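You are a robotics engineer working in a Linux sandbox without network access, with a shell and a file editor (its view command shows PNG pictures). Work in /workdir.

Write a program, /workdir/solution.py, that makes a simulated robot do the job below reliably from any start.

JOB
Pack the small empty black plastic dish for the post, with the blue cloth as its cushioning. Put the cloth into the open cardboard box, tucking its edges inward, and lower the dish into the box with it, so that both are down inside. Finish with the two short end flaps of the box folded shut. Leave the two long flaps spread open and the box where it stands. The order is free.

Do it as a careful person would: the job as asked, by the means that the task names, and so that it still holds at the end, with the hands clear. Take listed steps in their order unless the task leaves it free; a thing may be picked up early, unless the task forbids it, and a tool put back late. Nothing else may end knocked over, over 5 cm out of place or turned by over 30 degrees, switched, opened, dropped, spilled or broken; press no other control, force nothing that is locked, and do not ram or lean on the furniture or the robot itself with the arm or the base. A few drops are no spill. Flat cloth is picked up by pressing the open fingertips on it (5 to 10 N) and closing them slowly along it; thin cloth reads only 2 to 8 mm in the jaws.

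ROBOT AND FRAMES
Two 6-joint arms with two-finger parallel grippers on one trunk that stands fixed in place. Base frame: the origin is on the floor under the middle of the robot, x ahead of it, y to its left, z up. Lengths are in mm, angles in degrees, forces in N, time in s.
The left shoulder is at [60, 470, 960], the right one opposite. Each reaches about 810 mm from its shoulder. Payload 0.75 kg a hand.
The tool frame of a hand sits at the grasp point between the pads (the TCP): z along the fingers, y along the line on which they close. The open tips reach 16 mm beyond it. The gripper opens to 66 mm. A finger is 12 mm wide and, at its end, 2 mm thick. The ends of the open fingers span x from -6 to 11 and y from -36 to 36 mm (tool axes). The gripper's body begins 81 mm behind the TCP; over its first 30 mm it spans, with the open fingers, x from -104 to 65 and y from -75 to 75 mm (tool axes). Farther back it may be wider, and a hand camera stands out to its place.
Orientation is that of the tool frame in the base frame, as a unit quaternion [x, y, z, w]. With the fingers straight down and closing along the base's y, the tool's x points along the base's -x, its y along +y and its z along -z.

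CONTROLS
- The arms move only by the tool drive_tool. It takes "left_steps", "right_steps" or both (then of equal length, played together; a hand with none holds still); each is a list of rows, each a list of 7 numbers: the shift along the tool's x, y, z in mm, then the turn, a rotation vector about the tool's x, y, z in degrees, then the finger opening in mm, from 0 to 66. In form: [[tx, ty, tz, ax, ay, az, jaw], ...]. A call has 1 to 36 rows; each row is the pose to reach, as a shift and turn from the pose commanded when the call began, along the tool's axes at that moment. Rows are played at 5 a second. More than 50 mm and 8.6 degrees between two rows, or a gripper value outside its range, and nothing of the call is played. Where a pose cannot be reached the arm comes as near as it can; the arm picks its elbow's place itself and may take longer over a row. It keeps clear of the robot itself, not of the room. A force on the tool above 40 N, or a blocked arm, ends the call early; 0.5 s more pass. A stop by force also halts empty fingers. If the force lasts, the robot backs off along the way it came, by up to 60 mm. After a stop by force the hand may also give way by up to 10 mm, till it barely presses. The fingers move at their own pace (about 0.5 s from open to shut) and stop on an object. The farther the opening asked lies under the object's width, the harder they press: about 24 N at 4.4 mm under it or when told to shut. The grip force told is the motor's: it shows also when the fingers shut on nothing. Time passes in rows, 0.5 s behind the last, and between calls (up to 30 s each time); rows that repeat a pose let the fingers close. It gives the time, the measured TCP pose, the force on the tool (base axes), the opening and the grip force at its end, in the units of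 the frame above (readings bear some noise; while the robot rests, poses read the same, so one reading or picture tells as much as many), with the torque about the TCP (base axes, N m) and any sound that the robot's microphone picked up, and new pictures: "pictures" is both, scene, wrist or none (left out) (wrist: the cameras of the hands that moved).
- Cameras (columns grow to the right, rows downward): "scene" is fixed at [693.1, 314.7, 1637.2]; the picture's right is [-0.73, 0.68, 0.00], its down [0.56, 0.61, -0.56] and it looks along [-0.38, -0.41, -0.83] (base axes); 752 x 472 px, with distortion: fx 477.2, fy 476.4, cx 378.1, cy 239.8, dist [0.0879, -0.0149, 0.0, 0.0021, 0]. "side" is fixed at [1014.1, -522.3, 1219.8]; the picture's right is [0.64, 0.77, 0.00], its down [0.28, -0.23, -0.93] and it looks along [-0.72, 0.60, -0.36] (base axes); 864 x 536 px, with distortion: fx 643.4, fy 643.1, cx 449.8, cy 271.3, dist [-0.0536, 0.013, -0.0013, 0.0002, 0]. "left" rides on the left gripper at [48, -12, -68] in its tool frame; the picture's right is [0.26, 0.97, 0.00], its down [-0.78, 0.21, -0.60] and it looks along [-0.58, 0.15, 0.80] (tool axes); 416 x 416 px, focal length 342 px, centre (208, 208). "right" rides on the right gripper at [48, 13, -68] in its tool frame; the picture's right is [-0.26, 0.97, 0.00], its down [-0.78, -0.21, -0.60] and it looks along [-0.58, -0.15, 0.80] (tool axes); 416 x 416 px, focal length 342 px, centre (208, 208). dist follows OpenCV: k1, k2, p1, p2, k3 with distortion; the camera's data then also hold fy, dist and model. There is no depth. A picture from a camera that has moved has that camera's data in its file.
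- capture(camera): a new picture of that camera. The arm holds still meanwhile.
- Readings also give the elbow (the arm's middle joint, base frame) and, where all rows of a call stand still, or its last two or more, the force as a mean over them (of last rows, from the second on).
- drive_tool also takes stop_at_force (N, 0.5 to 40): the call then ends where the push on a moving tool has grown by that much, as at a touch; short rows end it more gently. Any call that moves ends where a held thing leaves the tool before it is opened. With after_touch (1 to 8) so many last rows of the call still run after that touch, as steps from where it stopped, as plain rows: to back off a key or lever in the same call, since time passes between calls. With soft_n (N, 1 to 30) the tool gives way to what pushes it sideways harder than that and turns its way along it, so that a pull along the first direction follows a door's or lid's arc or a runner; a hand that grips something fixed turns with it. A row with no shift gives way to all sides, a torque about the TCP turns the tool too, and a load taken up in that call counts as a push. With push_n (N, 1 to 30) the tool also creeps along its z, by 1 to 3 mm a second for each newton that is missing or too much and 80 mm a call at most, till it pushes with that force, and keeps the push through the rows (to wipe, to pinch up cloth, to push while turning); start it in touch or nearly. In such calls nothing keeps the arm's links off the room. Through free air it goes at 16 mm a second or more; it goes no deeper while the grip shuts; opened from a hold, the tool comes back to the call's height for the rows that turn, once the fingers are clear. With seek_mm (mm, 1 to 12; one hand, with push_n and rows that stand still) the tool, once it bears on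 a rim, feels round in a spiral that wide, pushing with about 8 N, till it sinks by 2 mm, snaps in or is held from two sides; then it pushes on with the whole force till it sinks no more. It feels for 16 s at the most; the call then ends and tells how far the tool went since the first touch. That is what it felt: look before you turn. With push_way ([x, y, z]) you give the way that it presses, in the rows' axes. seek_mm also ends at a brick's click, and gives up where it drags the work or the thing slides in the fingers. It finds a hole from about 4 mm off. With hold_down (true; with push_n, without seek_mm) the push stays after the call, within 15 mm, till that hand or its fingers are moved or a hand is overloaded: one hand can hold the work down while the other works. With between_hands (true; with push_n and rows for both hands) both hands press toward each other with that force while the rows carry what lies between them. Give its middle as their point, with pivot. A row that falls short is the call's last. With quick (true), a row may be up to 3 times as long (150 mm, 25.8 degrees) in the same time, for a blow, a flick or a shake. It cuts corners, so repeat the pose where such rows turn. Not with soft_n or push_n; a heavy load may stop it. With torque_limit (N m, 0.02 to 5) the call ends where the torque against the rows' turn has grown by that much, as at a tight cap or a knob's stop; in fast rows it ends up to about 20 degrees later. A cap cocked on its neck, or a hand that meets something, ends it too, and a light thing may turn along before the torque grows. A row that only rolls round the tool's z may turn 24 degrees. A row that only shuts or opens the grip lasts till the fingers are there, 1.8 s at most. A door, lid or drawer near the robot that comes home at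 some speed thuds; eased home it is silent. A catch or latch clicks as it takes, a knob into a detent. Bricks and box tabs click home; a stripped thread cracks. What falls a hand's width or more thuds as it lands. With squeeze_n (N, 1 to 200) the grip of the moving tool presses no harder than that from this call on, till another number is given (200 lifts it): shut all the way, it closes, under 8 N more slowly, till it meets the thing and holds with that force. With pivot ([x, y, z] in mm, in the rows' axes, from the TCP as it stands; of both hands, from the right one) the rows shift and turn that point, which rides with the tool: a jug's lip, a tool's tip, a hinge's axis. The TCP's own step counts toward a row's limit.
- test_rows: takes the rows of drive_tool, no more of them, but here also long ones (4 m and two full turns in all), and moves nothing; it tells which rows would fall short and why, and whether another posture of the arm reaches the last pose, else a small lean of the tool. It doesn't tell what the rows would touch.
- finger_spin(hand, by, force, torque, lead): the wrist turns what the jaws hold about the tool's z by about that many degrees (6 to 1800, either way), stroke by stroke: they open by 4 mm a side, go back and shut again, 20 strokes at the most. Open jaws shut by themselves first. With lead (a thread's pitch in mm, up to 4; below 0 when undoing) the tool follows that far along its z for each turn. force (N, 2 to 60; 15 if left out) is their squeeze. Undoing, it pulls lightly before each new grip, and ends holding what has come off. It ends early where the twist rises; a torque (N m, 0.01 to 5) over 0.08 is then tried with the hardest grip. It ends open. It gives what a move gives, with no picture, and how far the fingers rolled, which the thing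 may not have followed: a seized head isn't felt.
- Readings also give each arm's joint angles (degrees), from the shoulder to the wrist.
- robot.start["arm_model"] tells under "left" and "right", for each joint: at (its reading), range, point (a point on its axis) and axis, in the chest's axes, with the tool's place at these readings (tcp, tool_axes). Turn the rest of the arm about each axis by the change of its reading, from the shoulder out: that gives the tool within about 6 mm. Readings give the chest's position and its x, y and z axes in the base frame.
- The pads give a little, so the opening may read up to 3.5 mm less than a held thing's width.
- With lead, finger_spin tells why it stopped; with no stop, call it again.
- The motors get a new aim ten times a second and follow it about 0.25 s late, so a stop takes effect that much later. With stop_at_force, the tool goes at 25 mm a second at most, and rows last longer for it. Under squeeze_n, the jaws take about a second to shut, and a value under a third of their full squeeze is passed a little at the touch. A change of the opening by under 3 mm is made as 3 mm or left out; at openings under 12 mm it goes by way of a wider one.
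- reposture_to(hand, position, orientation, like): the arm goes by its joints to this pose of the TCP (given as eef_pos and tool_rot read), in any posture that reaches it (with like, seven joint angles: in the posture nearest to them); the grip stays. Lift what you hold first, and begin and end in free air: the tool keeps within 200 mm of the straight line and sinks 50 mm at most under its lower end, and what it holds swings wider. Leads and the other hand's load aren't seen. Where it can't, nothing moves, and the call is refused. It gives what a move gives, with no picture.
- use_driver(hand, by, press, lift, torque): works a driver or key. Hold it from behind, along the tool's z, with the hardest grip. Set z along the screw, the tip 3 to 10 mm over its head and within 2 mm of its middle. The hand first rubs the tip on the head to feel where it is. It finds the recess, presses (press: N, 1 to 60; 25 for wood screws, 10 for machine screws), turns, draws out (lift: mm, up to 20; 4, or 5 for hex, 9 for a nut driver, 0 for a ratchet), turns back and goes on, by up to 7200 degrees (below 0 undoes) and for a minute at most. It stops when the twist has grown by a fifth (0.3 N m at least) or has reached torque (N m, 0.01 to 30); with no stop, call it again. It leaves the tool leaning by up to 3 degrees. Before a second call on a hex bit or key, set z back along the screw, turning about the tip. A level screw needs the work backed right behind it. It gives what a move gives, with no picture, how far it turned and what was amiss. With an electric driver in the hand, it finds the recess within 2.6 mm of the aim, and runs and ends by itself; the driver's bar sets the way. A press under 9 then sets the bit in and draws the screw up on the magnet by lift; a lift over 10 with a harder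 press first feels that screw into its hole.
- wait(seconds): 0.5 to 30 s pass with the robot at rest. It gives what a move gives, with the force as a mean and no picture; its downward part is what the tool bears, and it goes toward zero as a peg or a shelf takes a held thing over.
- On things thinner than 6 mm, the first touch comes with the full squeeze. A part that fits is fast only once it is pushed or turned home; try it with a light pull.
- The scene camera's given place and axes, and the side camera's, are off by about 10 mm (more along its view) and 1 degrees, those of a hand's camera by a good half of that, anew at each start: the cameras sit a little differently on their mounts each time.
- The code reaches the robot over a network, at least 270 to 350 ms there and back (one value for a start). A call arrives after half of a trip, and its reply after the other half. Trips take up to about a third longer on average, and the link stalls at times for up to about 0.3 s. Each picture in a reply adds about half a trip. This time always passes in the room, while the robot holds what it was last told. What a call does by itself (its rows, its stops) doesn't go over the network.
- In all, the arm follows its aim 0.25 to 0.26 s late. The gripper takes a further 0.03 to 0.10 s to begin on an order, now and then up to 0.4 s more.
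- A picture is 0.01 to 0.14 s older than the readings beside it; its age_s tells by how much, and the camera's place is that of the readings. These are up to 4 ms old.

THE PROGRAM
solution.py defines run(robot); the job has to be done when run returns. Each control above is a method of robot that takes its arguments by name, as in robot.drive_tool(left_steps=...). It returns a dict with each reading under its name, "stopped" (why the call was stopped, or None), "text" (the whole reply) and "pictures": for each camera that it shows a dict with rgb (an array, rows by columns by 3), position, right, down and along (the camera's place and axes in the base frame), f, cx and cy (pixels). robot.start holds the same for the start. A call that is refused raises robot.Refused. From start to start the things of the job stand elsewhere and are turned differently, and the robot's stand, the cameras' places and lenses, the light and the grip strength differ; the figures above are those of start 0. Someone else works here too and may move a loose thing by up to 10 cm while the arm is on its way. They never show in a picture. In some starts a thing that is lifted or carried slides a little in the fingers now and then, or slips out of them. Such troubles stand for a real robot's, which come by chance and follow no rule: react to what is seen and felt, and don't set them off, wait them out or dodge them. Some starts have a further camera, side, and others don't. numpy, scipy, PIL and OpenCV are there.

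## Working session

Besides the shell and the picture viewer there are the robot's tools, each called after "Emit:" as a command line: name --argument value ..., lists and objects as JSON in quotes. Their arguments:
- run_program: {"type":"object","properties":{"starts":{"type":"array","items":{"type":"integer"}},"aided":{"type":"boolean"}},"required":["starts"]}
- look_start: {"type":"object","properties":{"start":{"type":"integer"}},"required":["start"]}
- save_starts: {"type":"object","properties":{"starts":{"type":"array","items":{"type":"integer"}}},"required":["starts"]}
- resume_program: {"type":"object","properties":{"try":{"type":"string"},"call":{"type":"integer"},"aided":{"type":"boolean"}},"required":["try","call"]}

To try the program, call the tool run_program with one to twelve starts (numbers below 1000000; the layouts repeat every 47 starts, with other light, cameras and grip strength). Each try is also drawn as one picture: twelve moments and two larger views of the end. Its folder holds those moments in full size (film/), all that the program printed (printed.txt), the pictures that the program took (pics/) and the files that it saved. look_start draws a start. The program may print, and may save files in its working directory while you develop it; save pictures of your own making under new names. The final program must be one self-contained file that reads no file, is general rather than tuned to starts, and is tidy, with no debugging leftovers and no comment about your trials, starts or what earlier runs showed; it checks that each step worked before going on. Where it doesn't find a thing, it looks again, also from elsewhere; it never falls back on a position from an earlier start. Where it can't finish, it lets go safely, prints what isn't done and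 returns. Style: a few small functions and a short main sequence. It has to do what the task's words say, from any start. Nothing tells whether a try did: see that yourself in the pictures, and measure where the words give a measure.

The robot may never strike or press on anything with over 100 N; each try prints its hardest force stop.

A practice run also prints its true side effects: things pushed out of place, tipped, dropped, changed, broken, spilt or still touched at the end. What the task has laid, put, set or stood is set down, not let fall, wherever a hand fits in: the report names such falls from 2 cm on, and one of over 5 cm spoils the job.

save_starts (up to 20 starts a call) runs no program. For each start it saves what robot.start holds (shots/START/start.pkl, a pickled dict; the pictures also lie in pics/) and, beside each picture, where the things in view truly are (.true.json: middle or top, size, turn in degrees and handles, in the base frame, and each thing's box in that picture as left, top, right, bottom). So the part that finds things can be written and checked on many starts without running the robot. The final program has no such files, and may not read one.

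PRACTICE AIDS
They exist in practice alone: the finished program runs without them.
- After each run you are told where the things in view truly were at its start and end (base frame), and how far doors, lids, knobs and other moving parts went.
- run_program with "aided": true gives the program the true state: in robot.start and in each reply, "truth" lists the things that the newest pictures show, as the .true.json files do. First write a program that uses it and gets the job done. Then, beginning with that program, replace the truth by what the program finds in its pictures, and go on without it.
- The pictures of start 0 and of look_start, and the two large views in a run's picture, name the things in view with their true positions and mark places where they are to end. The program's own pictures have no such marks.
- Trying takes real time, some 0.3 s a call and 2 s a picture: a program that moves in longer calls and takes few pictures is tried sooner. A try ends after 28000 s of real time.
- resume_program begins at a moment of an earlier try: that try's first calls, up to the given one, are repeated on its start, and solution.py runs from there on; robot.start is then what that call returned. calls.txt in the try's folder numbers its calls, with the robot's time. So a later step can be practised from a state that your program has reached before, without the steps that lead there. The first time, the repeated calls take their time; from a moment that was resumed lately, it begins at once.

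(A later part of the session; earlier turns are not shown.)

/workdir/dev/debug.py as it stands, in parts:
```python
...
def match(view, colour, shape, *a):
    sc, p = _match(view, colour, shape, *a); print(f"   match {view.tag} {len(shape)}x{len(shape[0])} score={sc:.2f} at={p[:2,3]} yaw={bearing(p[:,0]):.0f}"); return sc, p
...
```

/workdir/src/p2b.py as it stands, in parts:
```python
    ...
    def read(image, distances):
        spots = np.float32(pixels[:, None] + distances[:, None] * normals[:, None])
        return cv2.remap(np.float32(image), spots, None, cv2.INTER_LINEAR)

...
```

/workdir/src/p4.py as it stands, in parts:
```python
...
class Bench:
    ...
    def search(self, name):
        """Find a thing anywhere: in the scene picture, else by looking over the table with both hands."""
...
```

```bash
cd /workdir; grep -v '^$' runs/031_start219/printed.txt | grep -n -A70 'flap 0 expected -30\|flap 180 expected -30' | cut -c1-230 | head -130
```

```text
88:   flap 0 expected -30.0 reads -28
89-   plan right {'astride': '[ 361. -162.  878.] 17', 'turned': '[ 379. -131.  872.] 40'}
90-#56 r cross<travel t=174/559 at=[ 361. -162.  933.] err=[-2.7 -1.3  2.6] F=[1. 2. 6.] jaw=65.7/0.0 
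91-#57 r move<turn_flap t=175/561 at=[ 361. -162.  879.] err=[-0.2  0.4 -1.2] F=[0. 2. 6.] jaw=65.7/0.0 
92-      TRUE box [422.0, -51.0, 804.0] -118.0 0 flaps [-30.1, -30.1, -80.0, -80.0] ('dish', [419.0, -50.0, 811.0], '[ 0.5 -3.1 50. ]', -3.0, 10, [779.0, 842.0]) ('cloth', '[ 8.4  5.6 24. ]', 841.0, '[[-44, -41, 9], [97, 21, 9], [
93-#59 r move<turn_flap t=179/571 at=[ 369. -147.  879.] err=[ 1.7  2.  -0.1] F=[ -9. -15.   2.] jaw=2.1/21.4 
94-      TRUE box [421.0, -51.0, 804.0] -117.0 0 flaps [-30.1, -0.6, -80.0, -80.0] ('dish', [418.0, -48.0, 811.0], '[-1.3 -4.  50. ]', -2.0, 9, [780.0, 842.0]) ('cloth', '[ 8.   4.1 24. ]', 842.0, '[[-44, -41, 9], [97, 20, 9], [93
95-#61 r move<turn_flap t=182/581 at=[ 379. -131.  872.] err=[1.4 3.7 3.6] F=[-13. -20.   5.] jaw=2.1/21.2 
96-      TRUE box [422.0, -51.0, 806.0] -117.0 1 flaps [-30.2, 36.3, -80.0, -80.0] ('dish', [419.0, -49.0, 813.0], '[-0.4 -3.6 52. ]', -2.0, 9, [783.0, 842.0]) ('cloth', '[ 7.6  5.  26. ]', 842.0, '[[-44, -41, 11], [97, 20, 9], [9
97-#63 r grip<turn_flap t=185/590 at=[ 379. -131.  872.] err=[1.4 3.8 3.5] F=[1. 2. 1.] jaw=20.1/0.0 
98-      TRUE box [422.0, -51.0, 804.0] -117.0 0 flaps [-30.2, 35.4, -80.0, -80.0] ('dish', [419.0, -49.0, 811.0], '[-0.4 -3.6 50. ]', -2.0, 9, [780.0, 841.0]) ('cloth', '[ 8.9  4.5 24. ]', 842.0, '[[-44, -40, 9], [99, 20, 9], [93
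99-#65 r move<turn_flap t=187/593 at=[ 394. -104.  923.] err=[-0.2  0.5 -5.2] F=[ 0. -0. -7.] jaw=20.1/0.2 
100-      TRUE box [422.0, -51.0, 804.0] -117.0 0 flaps [-30.2, 35.4, -80.0, -80.0] ('dish', [419.0, -49.0, 811.0], '[-0.4 -3.6 50. ]', -2.0, 9, [780.0, 841.0]) ('cloth', '[ 8.9  4.5 24. ]', 842.0, '[[-44, -40, 9], [99, 20, 9], [9
101-#67 r cross<travel t=190/597 at=[ 379. -130.  938.] err=[-0.1  0.2 -2.8] F=[12. 18.  0.] jaw=0.0/16.9 
102-#68 r move<press_flap t=193/605 at=[ 386. -117.  866.] err=[0.8 1.8 2.5] F=[ -9. -15.   2.] jaw=0.0/16.3 
103-   TEXT ["right joints allow a turn about the tool's z of: [80.0, -260.0]"]
104-#69 r press<press_flap t=196/613 at=[ 386. -117.  866.] err=[4.3 4.5 2.1] F=[-3. -4. 11.] jaw=0.0/16.4 
105-#70 r cross<travel t=198/619 at=[ 386. -117.  934.] err=[ -4.1  -3.7 -13.9] F=[ 4.  6. -5.] jaw=0.0/16.4 
106-#71 r cross<travel t=200/622 at=[ 311.  -61. 1073.] err=[1.4 0.1 4.8] F=[-12. -21. -13.] jaw=66.0/0.1 
107-   match 072_right 9x4 score=0.81 at=[426. -63.] yaw=60
108-   fit 072_right at=[429.7 -57. ] yaw=60.5 error=[-3.1  0.6 -1.5] mount=[-2.5 -3.8  8.8] [0.89, 0.72, 0.58, 0.43, 0.32] share=0.89 
109-      TRUE box [424.0, -50.0, 804.0] -117.0 0 flaps [-30.2, 90.0, -80.0, -80.0] ('dish', [421.0, -47.0, 811.0], '[-1.3 -4.  50. ]', -2.0, 9, [780.0, 841.0]) ('cloth', '[ 7.6  5.  24. ]', 842.0, '[[-44, -41, 9], [97, 20, 9], [9
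110-   flap 0 expected 90.0 reads 90
111-   plan right {'astride': '[483.  42. 891.] 30', 'turned': '[466.  14. 871.] 42'}
112-#73 r cross<travel t=204/629 at=[ 341.   14. 1064.] err=[-2.5 -2.1 -1. ] F=[-12. -24.  -9.] jaw=66.0/0.0 
113-   match 074_right 9x4 score=0.82 at=[422.9 -54. ] yaw=60
114-   fit 074_right at=[426.8 -57. ] yaw=60.7 error=[-1.9 -0.1 -2. ] mount=[-2.5 -3.8 10. ] [0.98, 0.58, 0.67, 0.5, 0.44] share=0.98 
115-      TRUE box [424.0, -50.0, 804.0] -117.0 0 flaps [-30.2, 90.0, -80.0, -80.0] ('dish', [421.0, -47.0, 811.0], '[-1.3 -4.  50. ]', -2.0, 9, [780.0, 841.0]) ('cloth', '[ 7.6  5.  24. ]', 842.0, '[[-44, -41, 9], [97, 20, 9], [9
116:   flap 180 expected -30.0 reads -28
117-   plan right {'astride': '[479.  42. 891.] 31', 'turned': '[463.  14. 871.] 42'}
118-#75 r cross<travel t=213/642 at=[465.  18. 939.] err=[ 0.5 -0.1 -1.6] F=[2. 4. 6.] jaw=66.0/0.2 
119-#76 r move<turn_flap t=215/645 at=[479.  42. 892.] err=[1.5 1.1 0.8] F=[-18. -22.  -1.] jaw=66.0/0.1 
120-      TRUE box [424.0, -50.0, 804.0] -117.0 0 flaps [-30.2, 90.0, -80.0, -80.0] ('dish', [421.0, -47.0, 811.0], '[-1.3 -4.  50. ]', -2.0, 9, [780.0, 841.0]) ('cloth', '[ 7.6  5.  24. ]', 842.0, '[[-44, -41, 9], [97, 20, 9], [9
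121-#78 r move<turn_flap t=219/664 at=[465.  18. 876.] err=[ 2.3  5.6 23.6] F=[14. 19.  6.] jaw=9.6/20.7 
122-      TRUE box [409.0, -75.0, 804.0] -117.0 0 flaps [-27.2, 90.0, -80.0, -80.0] ('dish', [407.0, -71.0, 811.0], '[-2.7 -3.6 50. ]', -3.0, 9, [780.0, 841.0]) ('cloth', '[ 7.6  5.  24. ]', 842.0, '[[-45, -40, 9], [98, 20, 9], [9
123-#80 r move<turn_flap t=222/670 at=[463.  14. 873.] err=[ 3.2  6.3 26.6] F=[11. 16.  5.] jaw=9.9/20.9 
124-      TRUE box [410.0, -75.0, 804.0] -117.0 0 flaps [-25.0, 90.0, -80.0, -80.0] ('dish', [407.0, -71.0, 811.0], '[-2.2 -4.5 50. ]', -3.0, 9, [780.0, 841.0]) ('cloth', '[ 8.   4.1 24. ]', 842.0, '[[-44, -41, 9], [98, 19, 9], [9
125-#82 r grip<turn_flap t=224/675 at=[463.  14. 873.] err=[ 1.7  4.3 23.2] F=[6. 7. 1.] jaw=19.8/0.1 
126-      TRUE box [410.0, -75.0, 804.0] -117.0 0 flaps [-25.7, 90.0, -80.0, -80.0] ('dish', [407.0, -71.0, 811.0], '[-2.2 -4.5 50. ]', -3.0, 9, [780.0, 841.0]) ('cloth', '[ 8.   4.1 24. ]', 842.0, '[[-44, -41, 9], [98, 19, 9], [9
127-#84 r move<turn_flap t=226/683 at=[446. -16. 921.] err=[1.2 1.8 4. ] F=[13. 16. -4.] jaw=19.8/0.1 
128-      TRUE box [402.0, -89.0, 804.0] -117.0 0 flaps [-27.8, 90.0, -80.0, -80.0] ('dish', [400.0, -85.0, 811.0], '[-2.7 -3.6 50. ]', -3.0, 9, [781.0, 841.0]) ('cloth', '[ 8.   4.1 24. ]', 842.0, '[[-44, -40, 9], [99, 20, 9], [9
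129-#86 r cross<travel t=229/687 at=[460.   8. 938.] err=[0.8 2.8 2.2] F=[-16. -19.  -4.] jaw=0.0/16.7 
130-#87 r move<press_flap t=231/691 at=[453.  -4. 866.] err=[-0.5 -1.4  2. ] F=[ 7. 10.  4.] jaw=0.0/16.3 
131-   TEXT ["right joints allow a turn about the tool's z of: [270.0, -70.0]"]
132-#88 r press<press_flap t=234/699 at=[453.  -4. 866.] err=[ 1.8  1.1 -4.9] F=[ 1.  3. 10.] jaw=0.0/15.8 
133-#89 r cross<travel t=236/708 at=[453.  -4. 934.] err=[  0.5  -1.  -19. ] F=[-15. -18.  -3.] jaw=0.0/16.4 
134-#90 r cross<travel t=243/719 at=[ 338.   13. 1062.] err=[-1.   1.5 -0. ] F=[-12. -22. -11.] jaw=64.2/0.0 
135-   match 091_right 9x4 score=0.64 at=[402.1 -96. ] yaw=61
136-   fit 091_right at=[403.6 -95.9] yaw=60.4 error=[-0.9 -0.  -2. ] mount=[-2.5 -3.8 10. ] [0.89, 0.66, 0.65, 0.38, 0.56] share=0.89 
137-      TRUE box [402.0, -89.0, 804.0] -117.0 0 flaps [-80.0, 90.0, -80.0, -80.0] ('dish', [400.0, -84.0, 811.0], '[-3.5 -4.1 50. ]', -3.0, 9, [781.0, 841.0]) ('cloth', '[ 7.6  5.  24. ]', 842.0, '[[-44, -41, 9], [98, 20, 9], [9
138-   flap 180 expected 90.0 reads -78
139-Trouble: a short flap is not shut
140-#92 r cross<travel t=249/727 at=[ 280. -410. 1091.] err=[-2.6 -2.3 -0.4] F=[10.  4.  4.] jaw=64.2/0.2 
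141-   plan right {'astride': '[ 371. -151.  879.] 1', 'turned': '[ 364. -165.  871.] 41'}
142-#93 r cross<travel t=253/733 at=[ 296.  -89. 1074.] err=[0.2 0.9 3.5] F=[-12. -19. -11.] jaw=64.2/0.1 
143-   match 094_right 9x4 score=0.80 at=[410.5 -99.6] yaw=60
144-   fit 094_right at=[408.5 -95.3] yaw=60.0 error=[-2.6  1.  -1.8] mount=[-2.5 -3.8 10. ] [0.93, 0.73, 0.63, 0.4, 0.34] share=0.93 
145-      TRUE box [402.0, -89.0, 804.0] -117.0 0 flaps [-80.0, 90.0, -80.0, -80.0] ('dish', [400.0, -84.0, 811.0], '[-3.5 -4.1 50. ]', -3.0, 9, [781.0, 841.0]) ('cloth', '[ 7.6  5.  24. ]', 842.0, '[[-44, -41, 9], [98, 20, 9], [9
146-   flap 0 expected 90 reads 90
147-   plan left {'astride': '[455.  35. 853.] 53', 'turned': '[429. -11. 871.] 46'}
148-#95 r cross<travel t=259/742 at=[ 280. -410. 1093.] err=[-2.8  1.2 -1.3] F=[12.  5.  6.] jaw=64.2/0.0 
149-#96 l cross<travel t=262/747 at=[ 325.   25. 1052.] err=[2.5 0.8 2.6] F=[-11.  20. -11.] jaw=64.2/0.0 
150-   match 097_left 9x4 score=0.73 at=[407.5 -84. ] yaw=60
151-   fit 097_left at=[409.2 -82. ] yaw=63.5 error=[ 2.7 -1.4  0.4] mount=[ 5.  -1.2 -1.2] [0.96, 0.95, 0.59, 0.35, 0.41] share=0.96 
152-      TRUE box [402.0, -89.0, 804.0] -117.0 0 flaps [-80.0, 90.0, -80.0, -80.0] ('dish', [400.0, -84.0, 811.0], '[-3.5 -4.1 50. ]', -3.0, 9, [781.0, 841.0]) ('cloth', '[ 7.6  5.  24. ]', 842.0, '[[-44, -41, 9], [98, 20, 9], [9
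153-   flap 180 expected -78 reads -74
154-   plan left {'astride': '[452.  48. 856.] 51', 'turned': '[428.   1. 870.] 47'}
155-#98 l cross<travel t=272/763 at=[469.  81. 892.] err=[-18.1  -6.   95.1] F=[ 16. -12.   0.] jaw=64.2/0.1 
156-#99 l cross<travel t=275/767 at=[469.  81. 892.] err=[-4.8 -0.4 -0.8] F=[ 4. -2.  5.] jaw=64.2/0.1 
157-#100 l move<turn_flap t=276/769 at=[452.  48. 853.] err=[ 2.  -1.   0.9] F=[-12.  11.   5.] jaw=64.2/0.1 
158-      TRUE box [402.0, -89.0, 804.0] -117.0 0 flaps [-80.0, 90.0, -80.0, -80.0] ('dish', [400.0, -84.0, 811.0], '[-3.5 -4.1 50. ]', -3.0, 9, [781.0, 841.0]) ('cloth', '[ 7.6  5.  24. ]', 842.0, '[[-44, -41, 9], [98, 20, 9], [9
159-#102 l move<turn_flap t=280/785 at=[446.  36. 866.] err=[ 3.9 -3.  10.8] F=[-4.  4. -4.] jaw=2.4/21.0 
160-      TRUE box [402.0, -88.0, 804.0] -119.0 0 flaps [-45.0, 90.0, -80.0, -80.0] ('dish', [399.0, -83.0, 811.0], '[-2.9 -5.  50. ]', -2.0, 9, [781.0, 841.0]) ('cloth', '[ 7.9  4.4 24. ]', 842.0, '[[-43, -41, 9], [99, 20, 9], [9
161-#104 l move<turn_flap t=282/795 at=[440.  16. 868.] err=[ 9.4 15.6 15.9] F=[-0.  1. -2.] jaw=2.4/20.5 
162-      TRUE box [403.0, -85.0, 807.0] -119.0 2 flaps [-29.5, 90.0, -80.0, -80.0] ('dish', [400.0, -80.0, 814.0], '[-2.9 -5.  53. ]', -2.0, 11, [782.0, 845.0]) ('cloth', '[ 8.4  3.5 28. ]', 849.0, '[[-43, -41, 10], [99, 19, 15],
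163-Trouble: the left hand did not arrive
164-#106 l grip<release t=284/805 at=[450.  31. 883.] err=[ 0.7  0.7 -0.2] F=[-1.  2. -4.] jaw=30.3/0.1 
165-#107 l move<release t=286/807 at=[438.  56. 973.] err=[  3.8   2.3 -31. ] F=[ 4. -5. -8.] jaw=30.3/0.0 
166-#109 l cross<travel t=292/815 at=[ 280.  410. 1087.] err=[ 0.7 -0.5 -0.4] F=[10. -5.  6.] jaw=66.0/0.0 
167-   plan right {'astride': '[ 378. -138.  879.] 8', 'turned': '[ 370. -153.  871.] 40'}
168-#110 r cross<travel t=296/821 at=[ 301.  -81. 1075.] err=[ 2.2  0.6 -0.5] F=[ -6. -11.  -5.] jaw=64.2/0.0 
169-   match 111_right 9x4 score=0.74 at=[407.5 -90.1] yaw=63
170-   fit 111_right at=[411.4 -89.5] yaw=58.8 error=[-3.3  0.9 -2. ] mount=[-2.5 -3.8 10. ] [0.95, 0.92, 0.62, 0.36, 0.65] share=0.95 
171-      TRUE box [404.0, -84.0, 804.0] -119.0 0 flaps [-30.4, 90.0, -80.0, -80.0] ('dish', [402.0, -78.0, 811.0], '[-4.3 -4.7 50. ]', -2.0, 9, [781.0, 841.0]) ('cloth', '[ 7.9  4.4 24. ]', 842.0, '[[-44, -42, 9], [97, 21, 9], [9
172-   flap 0 expected 90 reads 90
173-   plan left {'astride': '[473.  31. 855.] 52', 'turned': '[446. -13. 870.] 49'}
174-#112 r cross<travel t=302/831 at=[ 280. -410. 1093.] err=[-3.   0.4 -1.2] F=[11.  5.  6.] jaw=64.2/0.2 
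175-#113 l cross<travel t=305/836 at=[ 330.   32. 1052.] err=[-0.3 -2.7  1.4] F=[-12.  23. -11.] jaw=66.0/0.0 
176-   match 114_left 9x4 score=0.70 at=[405.1 -78.5] yaw=59
177-   fit 114_left at=[405.1 -78.5] yaw=58.8 error=[ 2.7 -1.4  0.4] mount=[ 5.  -1.2 -1.2] [0.7, 0.58, 0.59, 0.28, 0.57] share=0.70 REJECTED
178-      TRUE box [404.0, -84.0, 804.0] -119.0 0 flaps [-30.4, 90.0, -80.0, -80.0] ('dish', [402.0, -78.0, 811.0], '[-4.3 -4.7 50. ]', -2.0, 9, [781.0, 841.0]) ('cloth', '[ 7.9  4.4 24. ]', 842.0, '[[-44, -42, 9], [97, 21, 9], [9
179-#115 l cross<travel t=308/841 at=[ 320.   41. 1069.] err=[-0.2  1.4 -0.5] F=[ -1.   2. -10.] jaw=66.0/0.2 
180-   match 116_left 9x4 score=0.71 at=[408. -78.] yaw=59
181-   fit 116_left at=[409.  -79.8] yaw=62.2 error=[ 4.7 -1.8  1. ] mount=[ 5.  -1.2 -1.2] [0.83, 0.54, 0.63, 0.38, 0.38] share=0.83 
182-      TRUE box [404.0, -84.0, 804.0] -119.0 0 flaps [-30.4, 90.0, -80.0, -80.0] ('dish', [402.0, -78.0, 811.0], '[-4.3 -4.7 50. ]', -2.0, 9, [781.0, 841.0]) ('cloth', '[ 7.9  4.4 24. ]', 842.0, '[[-44, -42, 9], [97, 21, 9], [9
183-   flap 180 expected -74 reads -34
184-   plan left {'astride': '[455.  34. 877.] 31', 'turned': '[437.  -1. 870.] 48'}
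185-#117 l cross<travel t=317/854 at=[455.  33. 926.] err=[-3.3  2.8 -3. ] F=[ 2. -4.  5.] jaw=66.0/0.1 
186-#118 l move<turn_flap t=319/856 at=[455.  34. 872.] err=[ 1.9 -1.7  1. ] F=[ 3. -5.  6.] jaw=66.0/0.0 
```

```bash
cd /workdir; cat > dev/t42.py <<'EOF'
import glob,re,numpy as np
rows=[]
for d in sorted(glob.glob('runs/0[23][0-9]_*')):
    L=[l for l in open(d+'/printed.txt').read().split('\n') if l.strip()]
    if not any('TRUE' in l for l in L): continue
    i=0
    while i<len(L):
        m=re.match(r"\s+plan (\w+) \{'astride': '\[\s*([-\d.]+)\s+([-\d.]+)\s+([-\d.]+)\] (\d+)', 'turned'",L[i])
        if m and i>0 and 'flap' in L[i-1] and 'reads' in L[i-1]:
            end=int(L[i-1].split()[1]); read=int(L[i-1].split()[-1])
            j=i+1; T=[];J=[];E=[]
            while j<len(L) and 'plan' not in L[j] and 'match' not in L[j]:
                t=re.search(r"TRUE box \[([-\d.]+), ([-\d.]+), [-\d.]+\] ([-\d.]+) \d+ flaps \[([-\d.]+), ([-\d.]+)",L[j])
                if t: T.append([float(v) for v in t.groups()])
                k=re.search(r"err=\[(.*?)\].*jaw=([\d.]+)/",L[j])
                if k and re.search('move<(turn|fold)_flap',L[j]): J.append(float(k.group(2))); E.append(float(k.group(1).split()[2]))
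                j+=1
            if len(T)>=3 and len(J)>=3:
                T=np.array(T)
                rows.append((float(m.group(4)),d[5:],int(d.split('start')[-1])%47,m.group(1)[0],read,int(m.group(5)),J[1],E[1],np.linalg.norm(T[1,:2]-T[0,:2]).round(),np.linalg.norm(T[-1,:2]-T[0,:2]).round(),T[1,3:].tolist(),T[2,3:].tolist()))
        i+=1
rows.sort(reverse=True)
print(len(rows))
for r in rows[:45]: print(r)
print('jaw>3.5'); 
for r in rows:
    if r[6]>3.5: print(r)
print(np.percentile([r[6] for r in rows],[0,5,50,95,100]))
EOF
python3 dev/t42.py
```

```text
4
(891.0, '031_start219', 31, 'r', -28, 31, 9.6, 23.6, np.float64(29.0), np.float64(45.0), [-27.2, 90.0], [-25.0, 90.0])
(878.0, '031_start219', 31, 'r', -28, 17, 2.1, -0.1, np.float64(1.0), np.float64(0.0), [-30.1, -0.6], [-30.2, 36.3])
(877.0, '031_start219', 31, 'l', -34, 31, 2.1, 1.2, np.float64(4.0), np.float64(16.0), [1.0, 90.0], [38.3, 90.0])
(856.0, '031_start219', 31, 'l', -74, 51, 2.4, 10.8, np.float64(1.0), np.float64(4.0), [-45.0, 90.0], [-29.5, 90.0])
jaw>3.5
(891.0, '031_start219', 31, 'r', -28, 31, 9.6, 23.6, np.float64(29.0), np.float64(45.0), [-27.2, 90.0], [-25.0, 90.0])
[2.1  2.1  2.25 8.52 9.6 ]
```

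```bash
cd /workdir; cat dev/v1.py; cat dev/key.py | cut -c1-200 | head -5; for d in runs/0{21,22,23,24,25,26,28,29}_start*; do n=${d##*start}; m=$((n%47)); if [[ " 24 37 31 15 12 " == *" $m "* ]]; then echo "== $d ($m)"; grep -v '^$' $d/printed.txt | grep -A9 'flap .* expected -30' | grep -v 'match\|fit\|TEXT' | cut -c1-150; fi; done | head -150
```

```text
_SNAP = ()
def _variant(n):
    print("start", n)

KEY = {(271.6, 102.0, 1058.6): 0, (370.7, 194.4, 1033.2): 1, (322.4, 147.7, 1033.3): 2, (283.8, 61.4, 1092.9): 3, (343.1, 89.5, 1032.6): 4, (336.3, 111.1, 1032.8): 5, (284.0, 61.9, 1090.5): 6, (260.8,
== runs/021_start62 (15)
   flap 0 expected -30.0 reads -30
   plan right {'astride': '[ 363. -195.  879.] 0', 'turned': '[ 383. -160.  871.] 41'}
#60 r cross<travel t=149/523 at=[ 363. -195.  935.] err=[-1.  -0.9  4. ] F=[2. 2. 6.] jaw=66.0/0.1 
#61 r move<fold_flap t=150/525 at=[ 363. -195.  881.] err=[ 0.5  0.7 -1.1] F=[2. 2. 7.] jaw=66.0/0.0 
#62 r move<fold_flap t=154/534 at=[ 372. -179.  881.] err=[ 1.8  1.2 -0.2] F=[-12. -13.   1.] jaw=1.8/31.8 
#63 r move<fold_flap t=157/543 at=[ 383. -160.  873.] err=[2.9 1.3 5.1] F=[-17. -20.   8.] jaw=1.9/32.2 
#64 r grip<fold_flap t=158/552 at=[ 383. -160.  873.] err=[ 2.2  0.8 -1.3] F=[-17. -19.   2.] jaw=19.9/0.0 
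#65 r move<fold_flap t=160/554 at=[ 400. -130.  921.] err=[ 0.4 -0.2 -4.6] F=[ 4.  5. -4.] jaw=19.9/0.1 
#66 r cross<travel t=162/557 at=[ 382. -161.  940.] err=[ 1.3 -0.9 -4.2] F=[15. 14.  1.] jaw=0.0/25.9 
#67 r move<fold_flap t=165/560 at=[ 389. -149.  868.] err=[0.5 1.9 3.5] F=[-12. -13.   0.] jaw=0.0/25.9 
--
   flap 180 expected -30.0 reads -30
   plan right {'astride': '[487.   6. 886.] 19', 'turned': '[468. -26. 872.] 39'}
#74 r cross<travel t=184/587 at=[478. -10. 942.] err=[-3.  -0.3 -3.8] F=[3. 5. 7.] jaw=65.9/0.0 
#75 r move<fold_flap t=185/589 at=[487.   6. 891.] err=[3.4 2.2 1.4] F=[-4. -4.  2.] jaw=65.9/0.0 
#76 r move<fold_flap t=189/602 at=[473. -17. 882.] err=[1.1 0.2 0.6] F=[21. 23. -0.] jaw=1.8/32.9 
#77 r move<fold_flap t=191/611 at=[468. -26. 876.] err=[ 1.1  1.2 -0.3] F=[15. 16. -0.] jaw=1.8/33.6 
#78 r grip<fold_flap t=192/615 at=[468. -26. 876.] err=[1.  0.7 0.9] F=[10. 12. -6.] jaw=19.8/0.0 
#79 r move<fold_flap t=194/616 at=[452. -54. 926.] err=[1.1 0.1 2.4] F=[13. 14. -4.] jaw=19.8/0.0 
#80 r cross<travel t=197/619 at=[466. -30. 941.] err=[1.7 1.3 0.1] F=[-18. -22.  -6.] jaw=0.0/26.0 
#81 r move<fold_flap t=199/621 at=[459. -42. 869.] err=[-1.5 -1.7  2.2] F=[17. 19. -2.] jaw=0.0/25.7 
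== runs/021_start78 (31)
   flap 0 expected -30.0 reads -30
   plan right {'astride': '[ 368. -162.  878.] 14', 'turned': '[ 387. -129.  872.] 40'}
#60 r cross<travel t=152/467 at=[ 368. -162.  937.] err=[-3.5 -1.9  1.8] F=[2. 2. 6.] jaw=66.1/0.0 
#61 r move<fold_flap t=153/469 at=[ 368. -162.  883.] err=[-0.4  1.1 -0.9] F=[1. 3. 6.] jaw=66.1/0.1 
#62 r move<fold_flap t=156/477 at=[ 377. -146.  883.] err=[2.6 1.5 0.2] F=[ -9. -13.  -1.] jaw=1.9/33.1 
#63 r move<fold_flap t=159/487 at=[ 387. -129.  876.] err=[2.5 1.9 2.3] F=[-17. -22.   4.] jaw=1.9/32.4 
#64 r grip<fold_flap t=161/494 at=[ 387. -129.  876.] err=[2.7 1.8 1.1] F=[12. 16.  2.] jaw=19.8/0.0 
#65 r move<fold_flap t=163/496 at=[ 402. -101.  927.] err=[ 3.7  1.2 -3.2] F=[16. 22. -0.] jaw=19.8/0.0 
#66 r cross<travel t=165/498 at=[ 387. -128.  942.] err=[ 1.6 -0.5 -2.9] F=[12. 17. -0.] jaw=0.0/25.8 
#67 r move<fold_flap t=168/501 at=[ 394. -116.  870.] err=[1.7 1.8 3.1] F=[-10. -15.   1.] jaw=0.0/25.5 
--
   flap 180 expected -30.0 reads -32
   plan left {'astride': '[480.  66. 877.] 22', 'turned': '[462.  31. 871.] 44'}
#75 l cross<travel t=188/532 at=[481.  67. 924.] err=[-4.1  3.5 -1.9] F=[ 4. -4.  7.] jaw=65.7/0.0 
#76 l move<fold_flap t=189/534 at=[480.  66. 870.] err=[ 1.1 -2.1 -0.9] F=[ 4. -4.  5.] jaw=65.7/0.0 
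#77 l move<fold_flap t=192/546 at=[472.  49. 870.] err=[ 3.5 -2.5  1.1] F=[-16.  18.  -0.] jaw=1.9/33.1 
#78 l move<fold_flap t=195/562 at=[461.  27. 863.] err=[ 5.9 -2.7  9.6] F=[-15.  28.   6.] jaw=1.9/32.4 
#79 l grip<fold_flap t=197/567 at=[461.  27. 863.] err=[ 6.1 -2.9  9.8] F=[-2.  3. -0.] jaw=19.8/0.2 
#80 l move<fold_flap t=199/569 at=[446.  -3. 913.] err=[ 0.7 -0.4 -3.9] F=[  7. -14.  -5.] jaw=19.8/0.1 
#81 l cross<travel t=202/572 at=[461.  26. 929.] err=[ 0.8 -1.5  1.5] F=[ 18. -25.   3.] jaw=0.0/25.5 
#82 l move<fold_flap t=204/577 at=[454.  14. 857.] err=[4.5 0.1 9.4] F=[-9. 14. 10.] jaw=0.0/25.4 
== runs/021_start84 (37)
   flap 0 expected -30.0 reads -32
   plan left {'astride': '[484. 114. 877.] 19', 'turned': '[472.  76. 870.] 44'}
#59 l cross<travel t=138/478 at=[485. 115. 939.] err=[ 1.8  1.2 -0.5] F=[ 2. -2.  6.] jaw=66.0/0.0 
#60 l move<fold_flap t=140/480 at=[484. 114. 885.] err=[-1.   0.8 -1.5] F=[ 4. -2.  6.] jaw=66.0/0.1 
#61 l move<fold_flap t=142/489 at=[479.  96. 885.] err=[-0.7  1.2 -0.4] F=[-14.  14.  -1.] jaw=1.8/32.7 
#62 l move<fold_flap t=145/509 at=[472.  76. 878.] err=[-2.1 -1.1 -2.8] F=[-16.  26.   1.] jaw=1.8/32.9 
#63 l grip<fold_flap t=147/514 at=[472.  76. 878.] err=[-2.1 -1.3 -0.9] F=[-17.  26.  -0.] jaw=19.8/0.1 
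#64 l move<fold_flap t=148/515 at=[461.  43. 926.] err=[-2.9  0.4 -0.4] F=[-0.  1. -8.] jaw=19.8/0.1 
#65 l cross<travel t=151/518 at=[472.  76. 944.] err=[-4.6  0.9  0. ] F=[ 16. -17.   1.] jaw=0.0/26.0 
#66 l move<fold_flap t=154/521 at=[468.  63. 872.] err=[ 1.5  1.3 -2.6] F=[ 2. -1.  5.] jaw=0.0/25.9 
--
   flap 180 expected -30.0 reads -30
   plan left {'astride': '[ 394. -112.  884.] 29', 'turned': '[406. -78. 871.] 45'}
#73 l cross<travel t=170/548 at=[399. -98. 941.] err=[-0.5  2.7 -4. ] F=[-3.  4.  2.] jaw=65.5/0.0 
#74 l move<fold_flap t=171/550 at=[ 394. -112.  889.] err=[ 0.4  0.4 -3.4] F=[-15.  27.  -2.] jaw=65.5/0.0 
#75 l move<fold_flap t=175/565 at=[403. -88. 882.] err=[ 0.7 -2.1  7.8] F=[ 17. -29.  -1.] jaw=1.8/33.1 
#76 l move<fold_flap t=177/581 at=[406. -78. 876.] err=[ 2.2 -1.4 10.6] F=[ 15. -19.   0.] jaw=1.8/32.6 
#77 l grip<fold_flap t=178/590 at=[406. -78. 876.] err=[ 1.  -1.9 10.2] F=[ 13. -18.  -4.] jaw=19.8/0.0 
#78 l move<fold_flap t=180/591 at=[418. -48. 926.] err=[ 1.3 -2.6  8.1] F=[ 13. -16.  -4.] jaw=19.8/0.0 
#79 l cross<travel t=183/594 at=[408. -74. 941.] err=[ 1.8 -2.2  4.2] F=[-15.  24.  -5.] jaw=0.0/25.8 
#80 l move<fold_flap t=185/597 at=[413. -60. 869.] err=[-0.4 -0.2  4.5] F=[ 5. -9.  0.] jaw=0.0/25.8 
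== runs/022_start125 (31)
   flap 0 expected -30.0 reads -30
   plan right {'astride': '[ 363. -160.  879.] 13', 'turned': '[ 382. -127.  872.] 39'}
#56 r cross<travel t=153/476 at=[ 363. -160.  930.] err=[ 0.5 -0.   4.5] F=[2. 2. 6.] jaw=65.5/0.0 
#57 r move<fold_flap t=155/478 at=[ 363. -160.  876.] err=[ 0.   0.2 -1. ] F=[2. 3. 6.] jaw=65.5/0.0 
#58 r move<fold_flap t=158/487 at=[ 372. -144.  876.] err=[ 2.3  1.3 -0.5] F=[-10. -15.   1.] jaw=2.1/18.7 
#59 r move<fold_flap t=160/496 at=[ 382. -127.  869.] err=[2.8 3.5 3.4] F=[-16. -23.   5.] jaw=2.1/18.3 
#60 r grip<fold_flap t=162/499 at=[ 382. -127.  869.] err=[2.9 3.5 3.3] F=[-1. -2.  0.] jaw=20.0/0.1 
#61 r move<fold_flap t=164/500 at=[ 398. -100.  920.] err=[ 1.1  0.8 -6.3] F=[ 1.  0. -6.] jaw=20.0/0.1 
#62 r cross<travel t=167/503 at=[ 382. -127.  935.] err=[ 0.7  1.  -3.4] F=[12. 18.  1.] jaw=0.0/15.6 
#63 r move<fold_flap t=170/508 at=[ 389. -114.  863.] err=[1.6 0.1 4.9] F=[-11. -14.   1.] jaw=0.0/15.8 
--
   flap 180 expected -30.0 reads -30
   plan left {'astride': '[483.  75. 878.] 20', 'turned': '[465.  41. 870.] 45'}
#71 l cross<travel t=189/536 at=[483.  75. 934.] err=[-3.9  0.2 -1.3] F=[ 3. -4.  7.] jaw=65.8/0.2 
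#72 l move<fold_flap t=191/537 at=[483.  75. 880.] err=[ 1.1 -1.6 -0.6] F=[ 4. -4.  6.] jaw=65.8/0.0 
#73 l move<fold_flap t=194/548 at=[474.  59. 880.] err=[ 5.5 -1.1  2.5] F=[-15.  19.   1.] jaw=2.1/16.3 
#74 l move<fold_flap t=197/558 at=[459.  27. 872.] err=[ 4.9 -4.2  8.5] F=[-15.  29.   5.] jaw=2.3/16.1 
#75 l grip<fold_flap t=198/560 at=[459.  27. 872.] err=[ 4.8 -4.3  7.7] F=[ 10. -19.   1.] jaw=20.2/0.2 
#76 l move<fold_flap t=200/562 at=[443.  -3. 920.] err=[ 2.7 -2.2  2.7] F=[  7. -12.  -5.] jaw=20.2/0.0 
#77 l cross<travel t=203/564 at=[459.  28. 939.] err=[ 1.5 -0.7  1.6] F=[ 18. -25.   3.] jaw=0.0/14.6 
#78 l move<fold_flap t=206/569 at=[452.  15. 867.] err=[1.5 1.6 0.2] F=[-6.  8.  6.] jaw=0.0/14.9 
== runs/023_start131 (37)
   flap 0 expected -30.0 reads -30
   plan left {'astride': '[480. 119. 878.] 17', 'turned': '[468.  82. 871.] 44'}
#54 l cross<travel t=157/658 at=[480. 119. 943.] err=[-2.6 -1.2 -3.6] F=[ 3. -2.  5.] jaw=65.8/0.0 
#55 l move<fold_flap t=158/660 at=[480. 119. 889.] err=[-1.6 -0.1  1.1] F=[ 3. -3.  6.] jaw=65.8/0.1 
#56 l move<fold_flap t=161/675 at=[474. 101. 889.] err=[4.1 0.7 6. ] F=[-13.  14.   3.] jaw=1.8/33.3 
#57 l move<fold_flap t=164/697 at=[468.  82. 881.] err=[ 1.2 -1.8  0.6] F=[-17.  27.  -1.] jaw=1.8/32.5 
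#58 l grip<fold_flap t=166/704 at=[468.  82. 881.] err=[ 0.9 -2.   1. ] F=[ 1. -1.  2.] jaw=19.8/0.0 
#59 l move<fold_flap t=167/706 at=[458.  49. 930.] err=[0.9 0.  1.7] F=[ 10. -17.  -2.] jaw=19.8/0.1 
#60 l cross<travel t=170/710 at=[468.  82. 948.] err=[-0.5  1.1  2.1] F=[ 18. -20.   2.] jaw=0.0/25.8 
#61 l move<fold_flap t=173/714 at=[464.  69. 876.] err=[ 1.4  0.7 -2.2] F=[ 3. -3.  6.] jaw=0.0/26.5 
--
   flap 180 expected -30.0 reads 12
   plan left {'astride': '[ 399. -108.  878.] 28', 'turned': '[404. -94. 870.] 46'}
#68 l cross<travel t=189/747 at=[405. -92. 947.] err=[ 0.4  2.4 -4.8] F=[ 3. -5.  6.] jaw=66.0/0.1 
#69 l move<fold_flap t=191/750 at=[ 399. -108.  895.] err=[-0.6  0.1 -0.4] F=[ 2. -3.  6.] jaw=66.0/0.0 
#70 l move<fold_flap t=192/757 at=[ 400. -104.  894.] err=[ 2.2 -1.8 16.8] F=[ 18. -28.   6.] jaw=1.8/33.0 
#71 l move<fold_flap t=194/776 at=[406. -88. 888.] err=[ 3.3 -1.  15.6] F=[ 15. -18.   0.] jaw=1.6/32.6 
#72 l grip<fold_flap t=195/779 at=[406. -88. 888.] err=[ 2.7 -0.5 14.7] F=[ 11. -13.  -2.] jaw=19.8/0.0 
#73 l move<fold_flap t=197/781 at=[418. -55. 936.] err=[ 1.1 -1.8  6.2] F=[ 15. -17.  -2.] jaw=19.8/0.0 
#74 l cross<travel t=200/785 at=[408. -84. 990.] err=[-0.3 -2.5  2.3] F=[-8. 12. -3.] jaw=0.0/25.7 
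#75 l move<fold_flap t=203/789 at=[413. -71. 918.] err=[0.5 1.5 3.3] F=[ 19. -28.   1.] jaw=0.0/25.9 
== runs/024_start131 (37)
   flap 0 expected -30.0 reads -30
   plan left {'astride': '[481. 113. 878.] 19', 'turned': '[469.  76. 870.] 44'}
#52 l cross<travel t=153/491 at=[481. 113. 936.] err=[-2.2  2.9  0.2] F=[ 4. -2.  6.] jaw=66.0/0.1 
#53 l move<fold_flap t=154/492 at=[481. 113. 882.] err=[ 1.4  1.1 -1.2] F=[ 3. -4.  5.] jaw=66.0/0.1 
#54 l move<fold_flap t=157/502 at=[475.  96. 882.] err=[ 4.7 -0.7  0.8] F=[-14.  16.   0.] jaw=1.8/33.3 
#55 l move<fold_flap t=160/518 at=[469.  76. 874.] err=[ 2.  -2.1 -2.6] F=[-16.  25.   0.] jaw=1.8/33.1 
#56 l grip<fold_flap t=162/522 at=[469.  76. 874.] err=[ 2.5 -2.4 -1.7] F=[-16.  26.   0.] jaw=19.8/0.0 
#57 l move<fold_flap t=163/523 at=[459.  43. 923.] err=[ 1.1 -1.1 -1.5] F=[ 0.  1. -7.] jaw=19.8/0.1 
#58 l cross<travel t=166/526 at=[469.  76. 941.] err=[ 1.1  0.  -0.3] F=[ 18. -20.   2.] jaw=0.0/25.8 
#59 l move<fold_flap t=169/529 at=[465.  63. 869.] err=[ 0.3  0.3 -1.1] F=[ 4. -3.  8.] jaw=0.0/26.5 
--
   flap 180 expected -30.0 reads -30
   plan left {'astride': '[ 397. -111.  884.] 29', 'turned': '[410. -77. 871.] 45'}
#66 l cross<travel t=186/554 at=[403. -96. 940.] err=[ 2.1 -1.3  1.3] F=[ 3. -6.  6.] jaw=65.9/0.1 
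#67 l move<fold_flap t=187/556 at=[ 397. -111.  888.] err=[ 0.8  1.6 -5.2] F=[-15.  27.  -2.] jaw=65.9/0.0 
#68 l move<fold_flap t=191/570 at=[406. -87. 880.] err=[ 0.6 -0.9  5.1] F=[ 17. -29.   0.] jaw=1.8/33.0 
#69 l move<fold_flap t=193/579 at=[410. -77. 875.] err=[ 1.1 -0.9  8.7] F=[ 15. -18.   1.] jaw=1.8/32.6 
#70 l grip<fold_flap t=194/583 at=[410. -77. 875.] err=[ 1.2 -0.7  8.9] F=[ 5. -6. -5.] jaw=19.8/0.0 
#71 l move<fold_flap t=196/585 at=[421. -46. 924.] err=[ 0.1 -0.1  6.8] F=[ 14. -16.  -3.] jaw=19.8/0.0 
#72 l cross<travel t=199/588 at=[412. -72. 940.] err=[ 1.3 -1.1  3. ] F=[-15.  24.  -5.] jaw=0.0/25.9 
#73 l move<fold_flap t=201/590 at=[417. -59. 868.] err=[-1.1  2.   2. ] F=[  9. -15.   1.] jaw=0.0/25.7 
== runs/024_start153 (12)
   flap 0 expected -30.0 reads -32
   plan left {'astride': '[441. -50. 886.] 21', 'turned': '[433. -14. 871.] 40'}
#58 l cross<travel t=154/545 at=[437. -33. 939.] err=[-2.9  2.5 -7.6] F=[ 5. -7.  7.] jaw=65.5/0.0 
#59 l move<fold_flap t=156/547 at=[441. -50. 888.] err=[1.3 0.2 1.7] F=[-17.  25.  -1.] jaw=65.5/0.1 
#60 l move<fold_flap t=160/566 at=[435. -23. 879.] err=[-0.  -2.4  5.2] F=[ 18. -24.  -0.] jaw=1.8/33.0 
#61 l move<fold_flap t=162/578 at=[433. -14. 873.] err=[ 0.8 -0.9  7. ] F=[ 14. -15.   0.] jaw=1.8/32.9 
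#62 l grip<fold_flap t=163/585 at=[433. -14. 873.] err=[1.3 0.3 6.7] F=[ 13. -13.  -5.] jaw=19.8/0.0 
#63 l move<fold_flap t=165/593 at=[425.  18. 922.] err=[ 0.5 -1.6  6.8] F=[ 13. -14.  -3.] jaw=19.8/0.1 
#64 l cross<travel t=167/595 at=[432.  -8. 938.] err=[ 2.1 -1.6  1.9] F=[-16.  21.  -5.] jaw=0.0/23.1 
#65 l move<fold_flap t=170/604 at=[428.   5. 866.] err=[-0.  -0.4  3.7] F=[ 10. -12.   2.] jaw=0.0/23.5 
--
   flap 180 expected -30.0 reads -30
   plan left {'astride': '[399. 179. 879.] 5', 'turned': '[406. 140. 871.] 41'}
#72 l cross<travel t=195/641 at=[399. 179. 935.] err=[-0.9  1.7  1.1] F=[ 2. -3.  7.] jaw=65.6/0.0 
#73 l move<fold_flap t=196/643 at=[399. 179. 881.] err=[ 0.1  1.  -0.8] F=[ 2. -3.  5.] jaw=65.6/0.0 
#74 l move<fold_flap t=199/649 at=[403. 161. 881.] err=[1.6 0.1 1.5] F=[-13.  13.   0.] jaw=1.8/33.2 
#75 l move<fold_flap t=202/659 at=[406. 141. 874.] err=[ 0.  -0.5 -2. ] F=[-18.  25.   0.] jaw=1.8/32.7 
```

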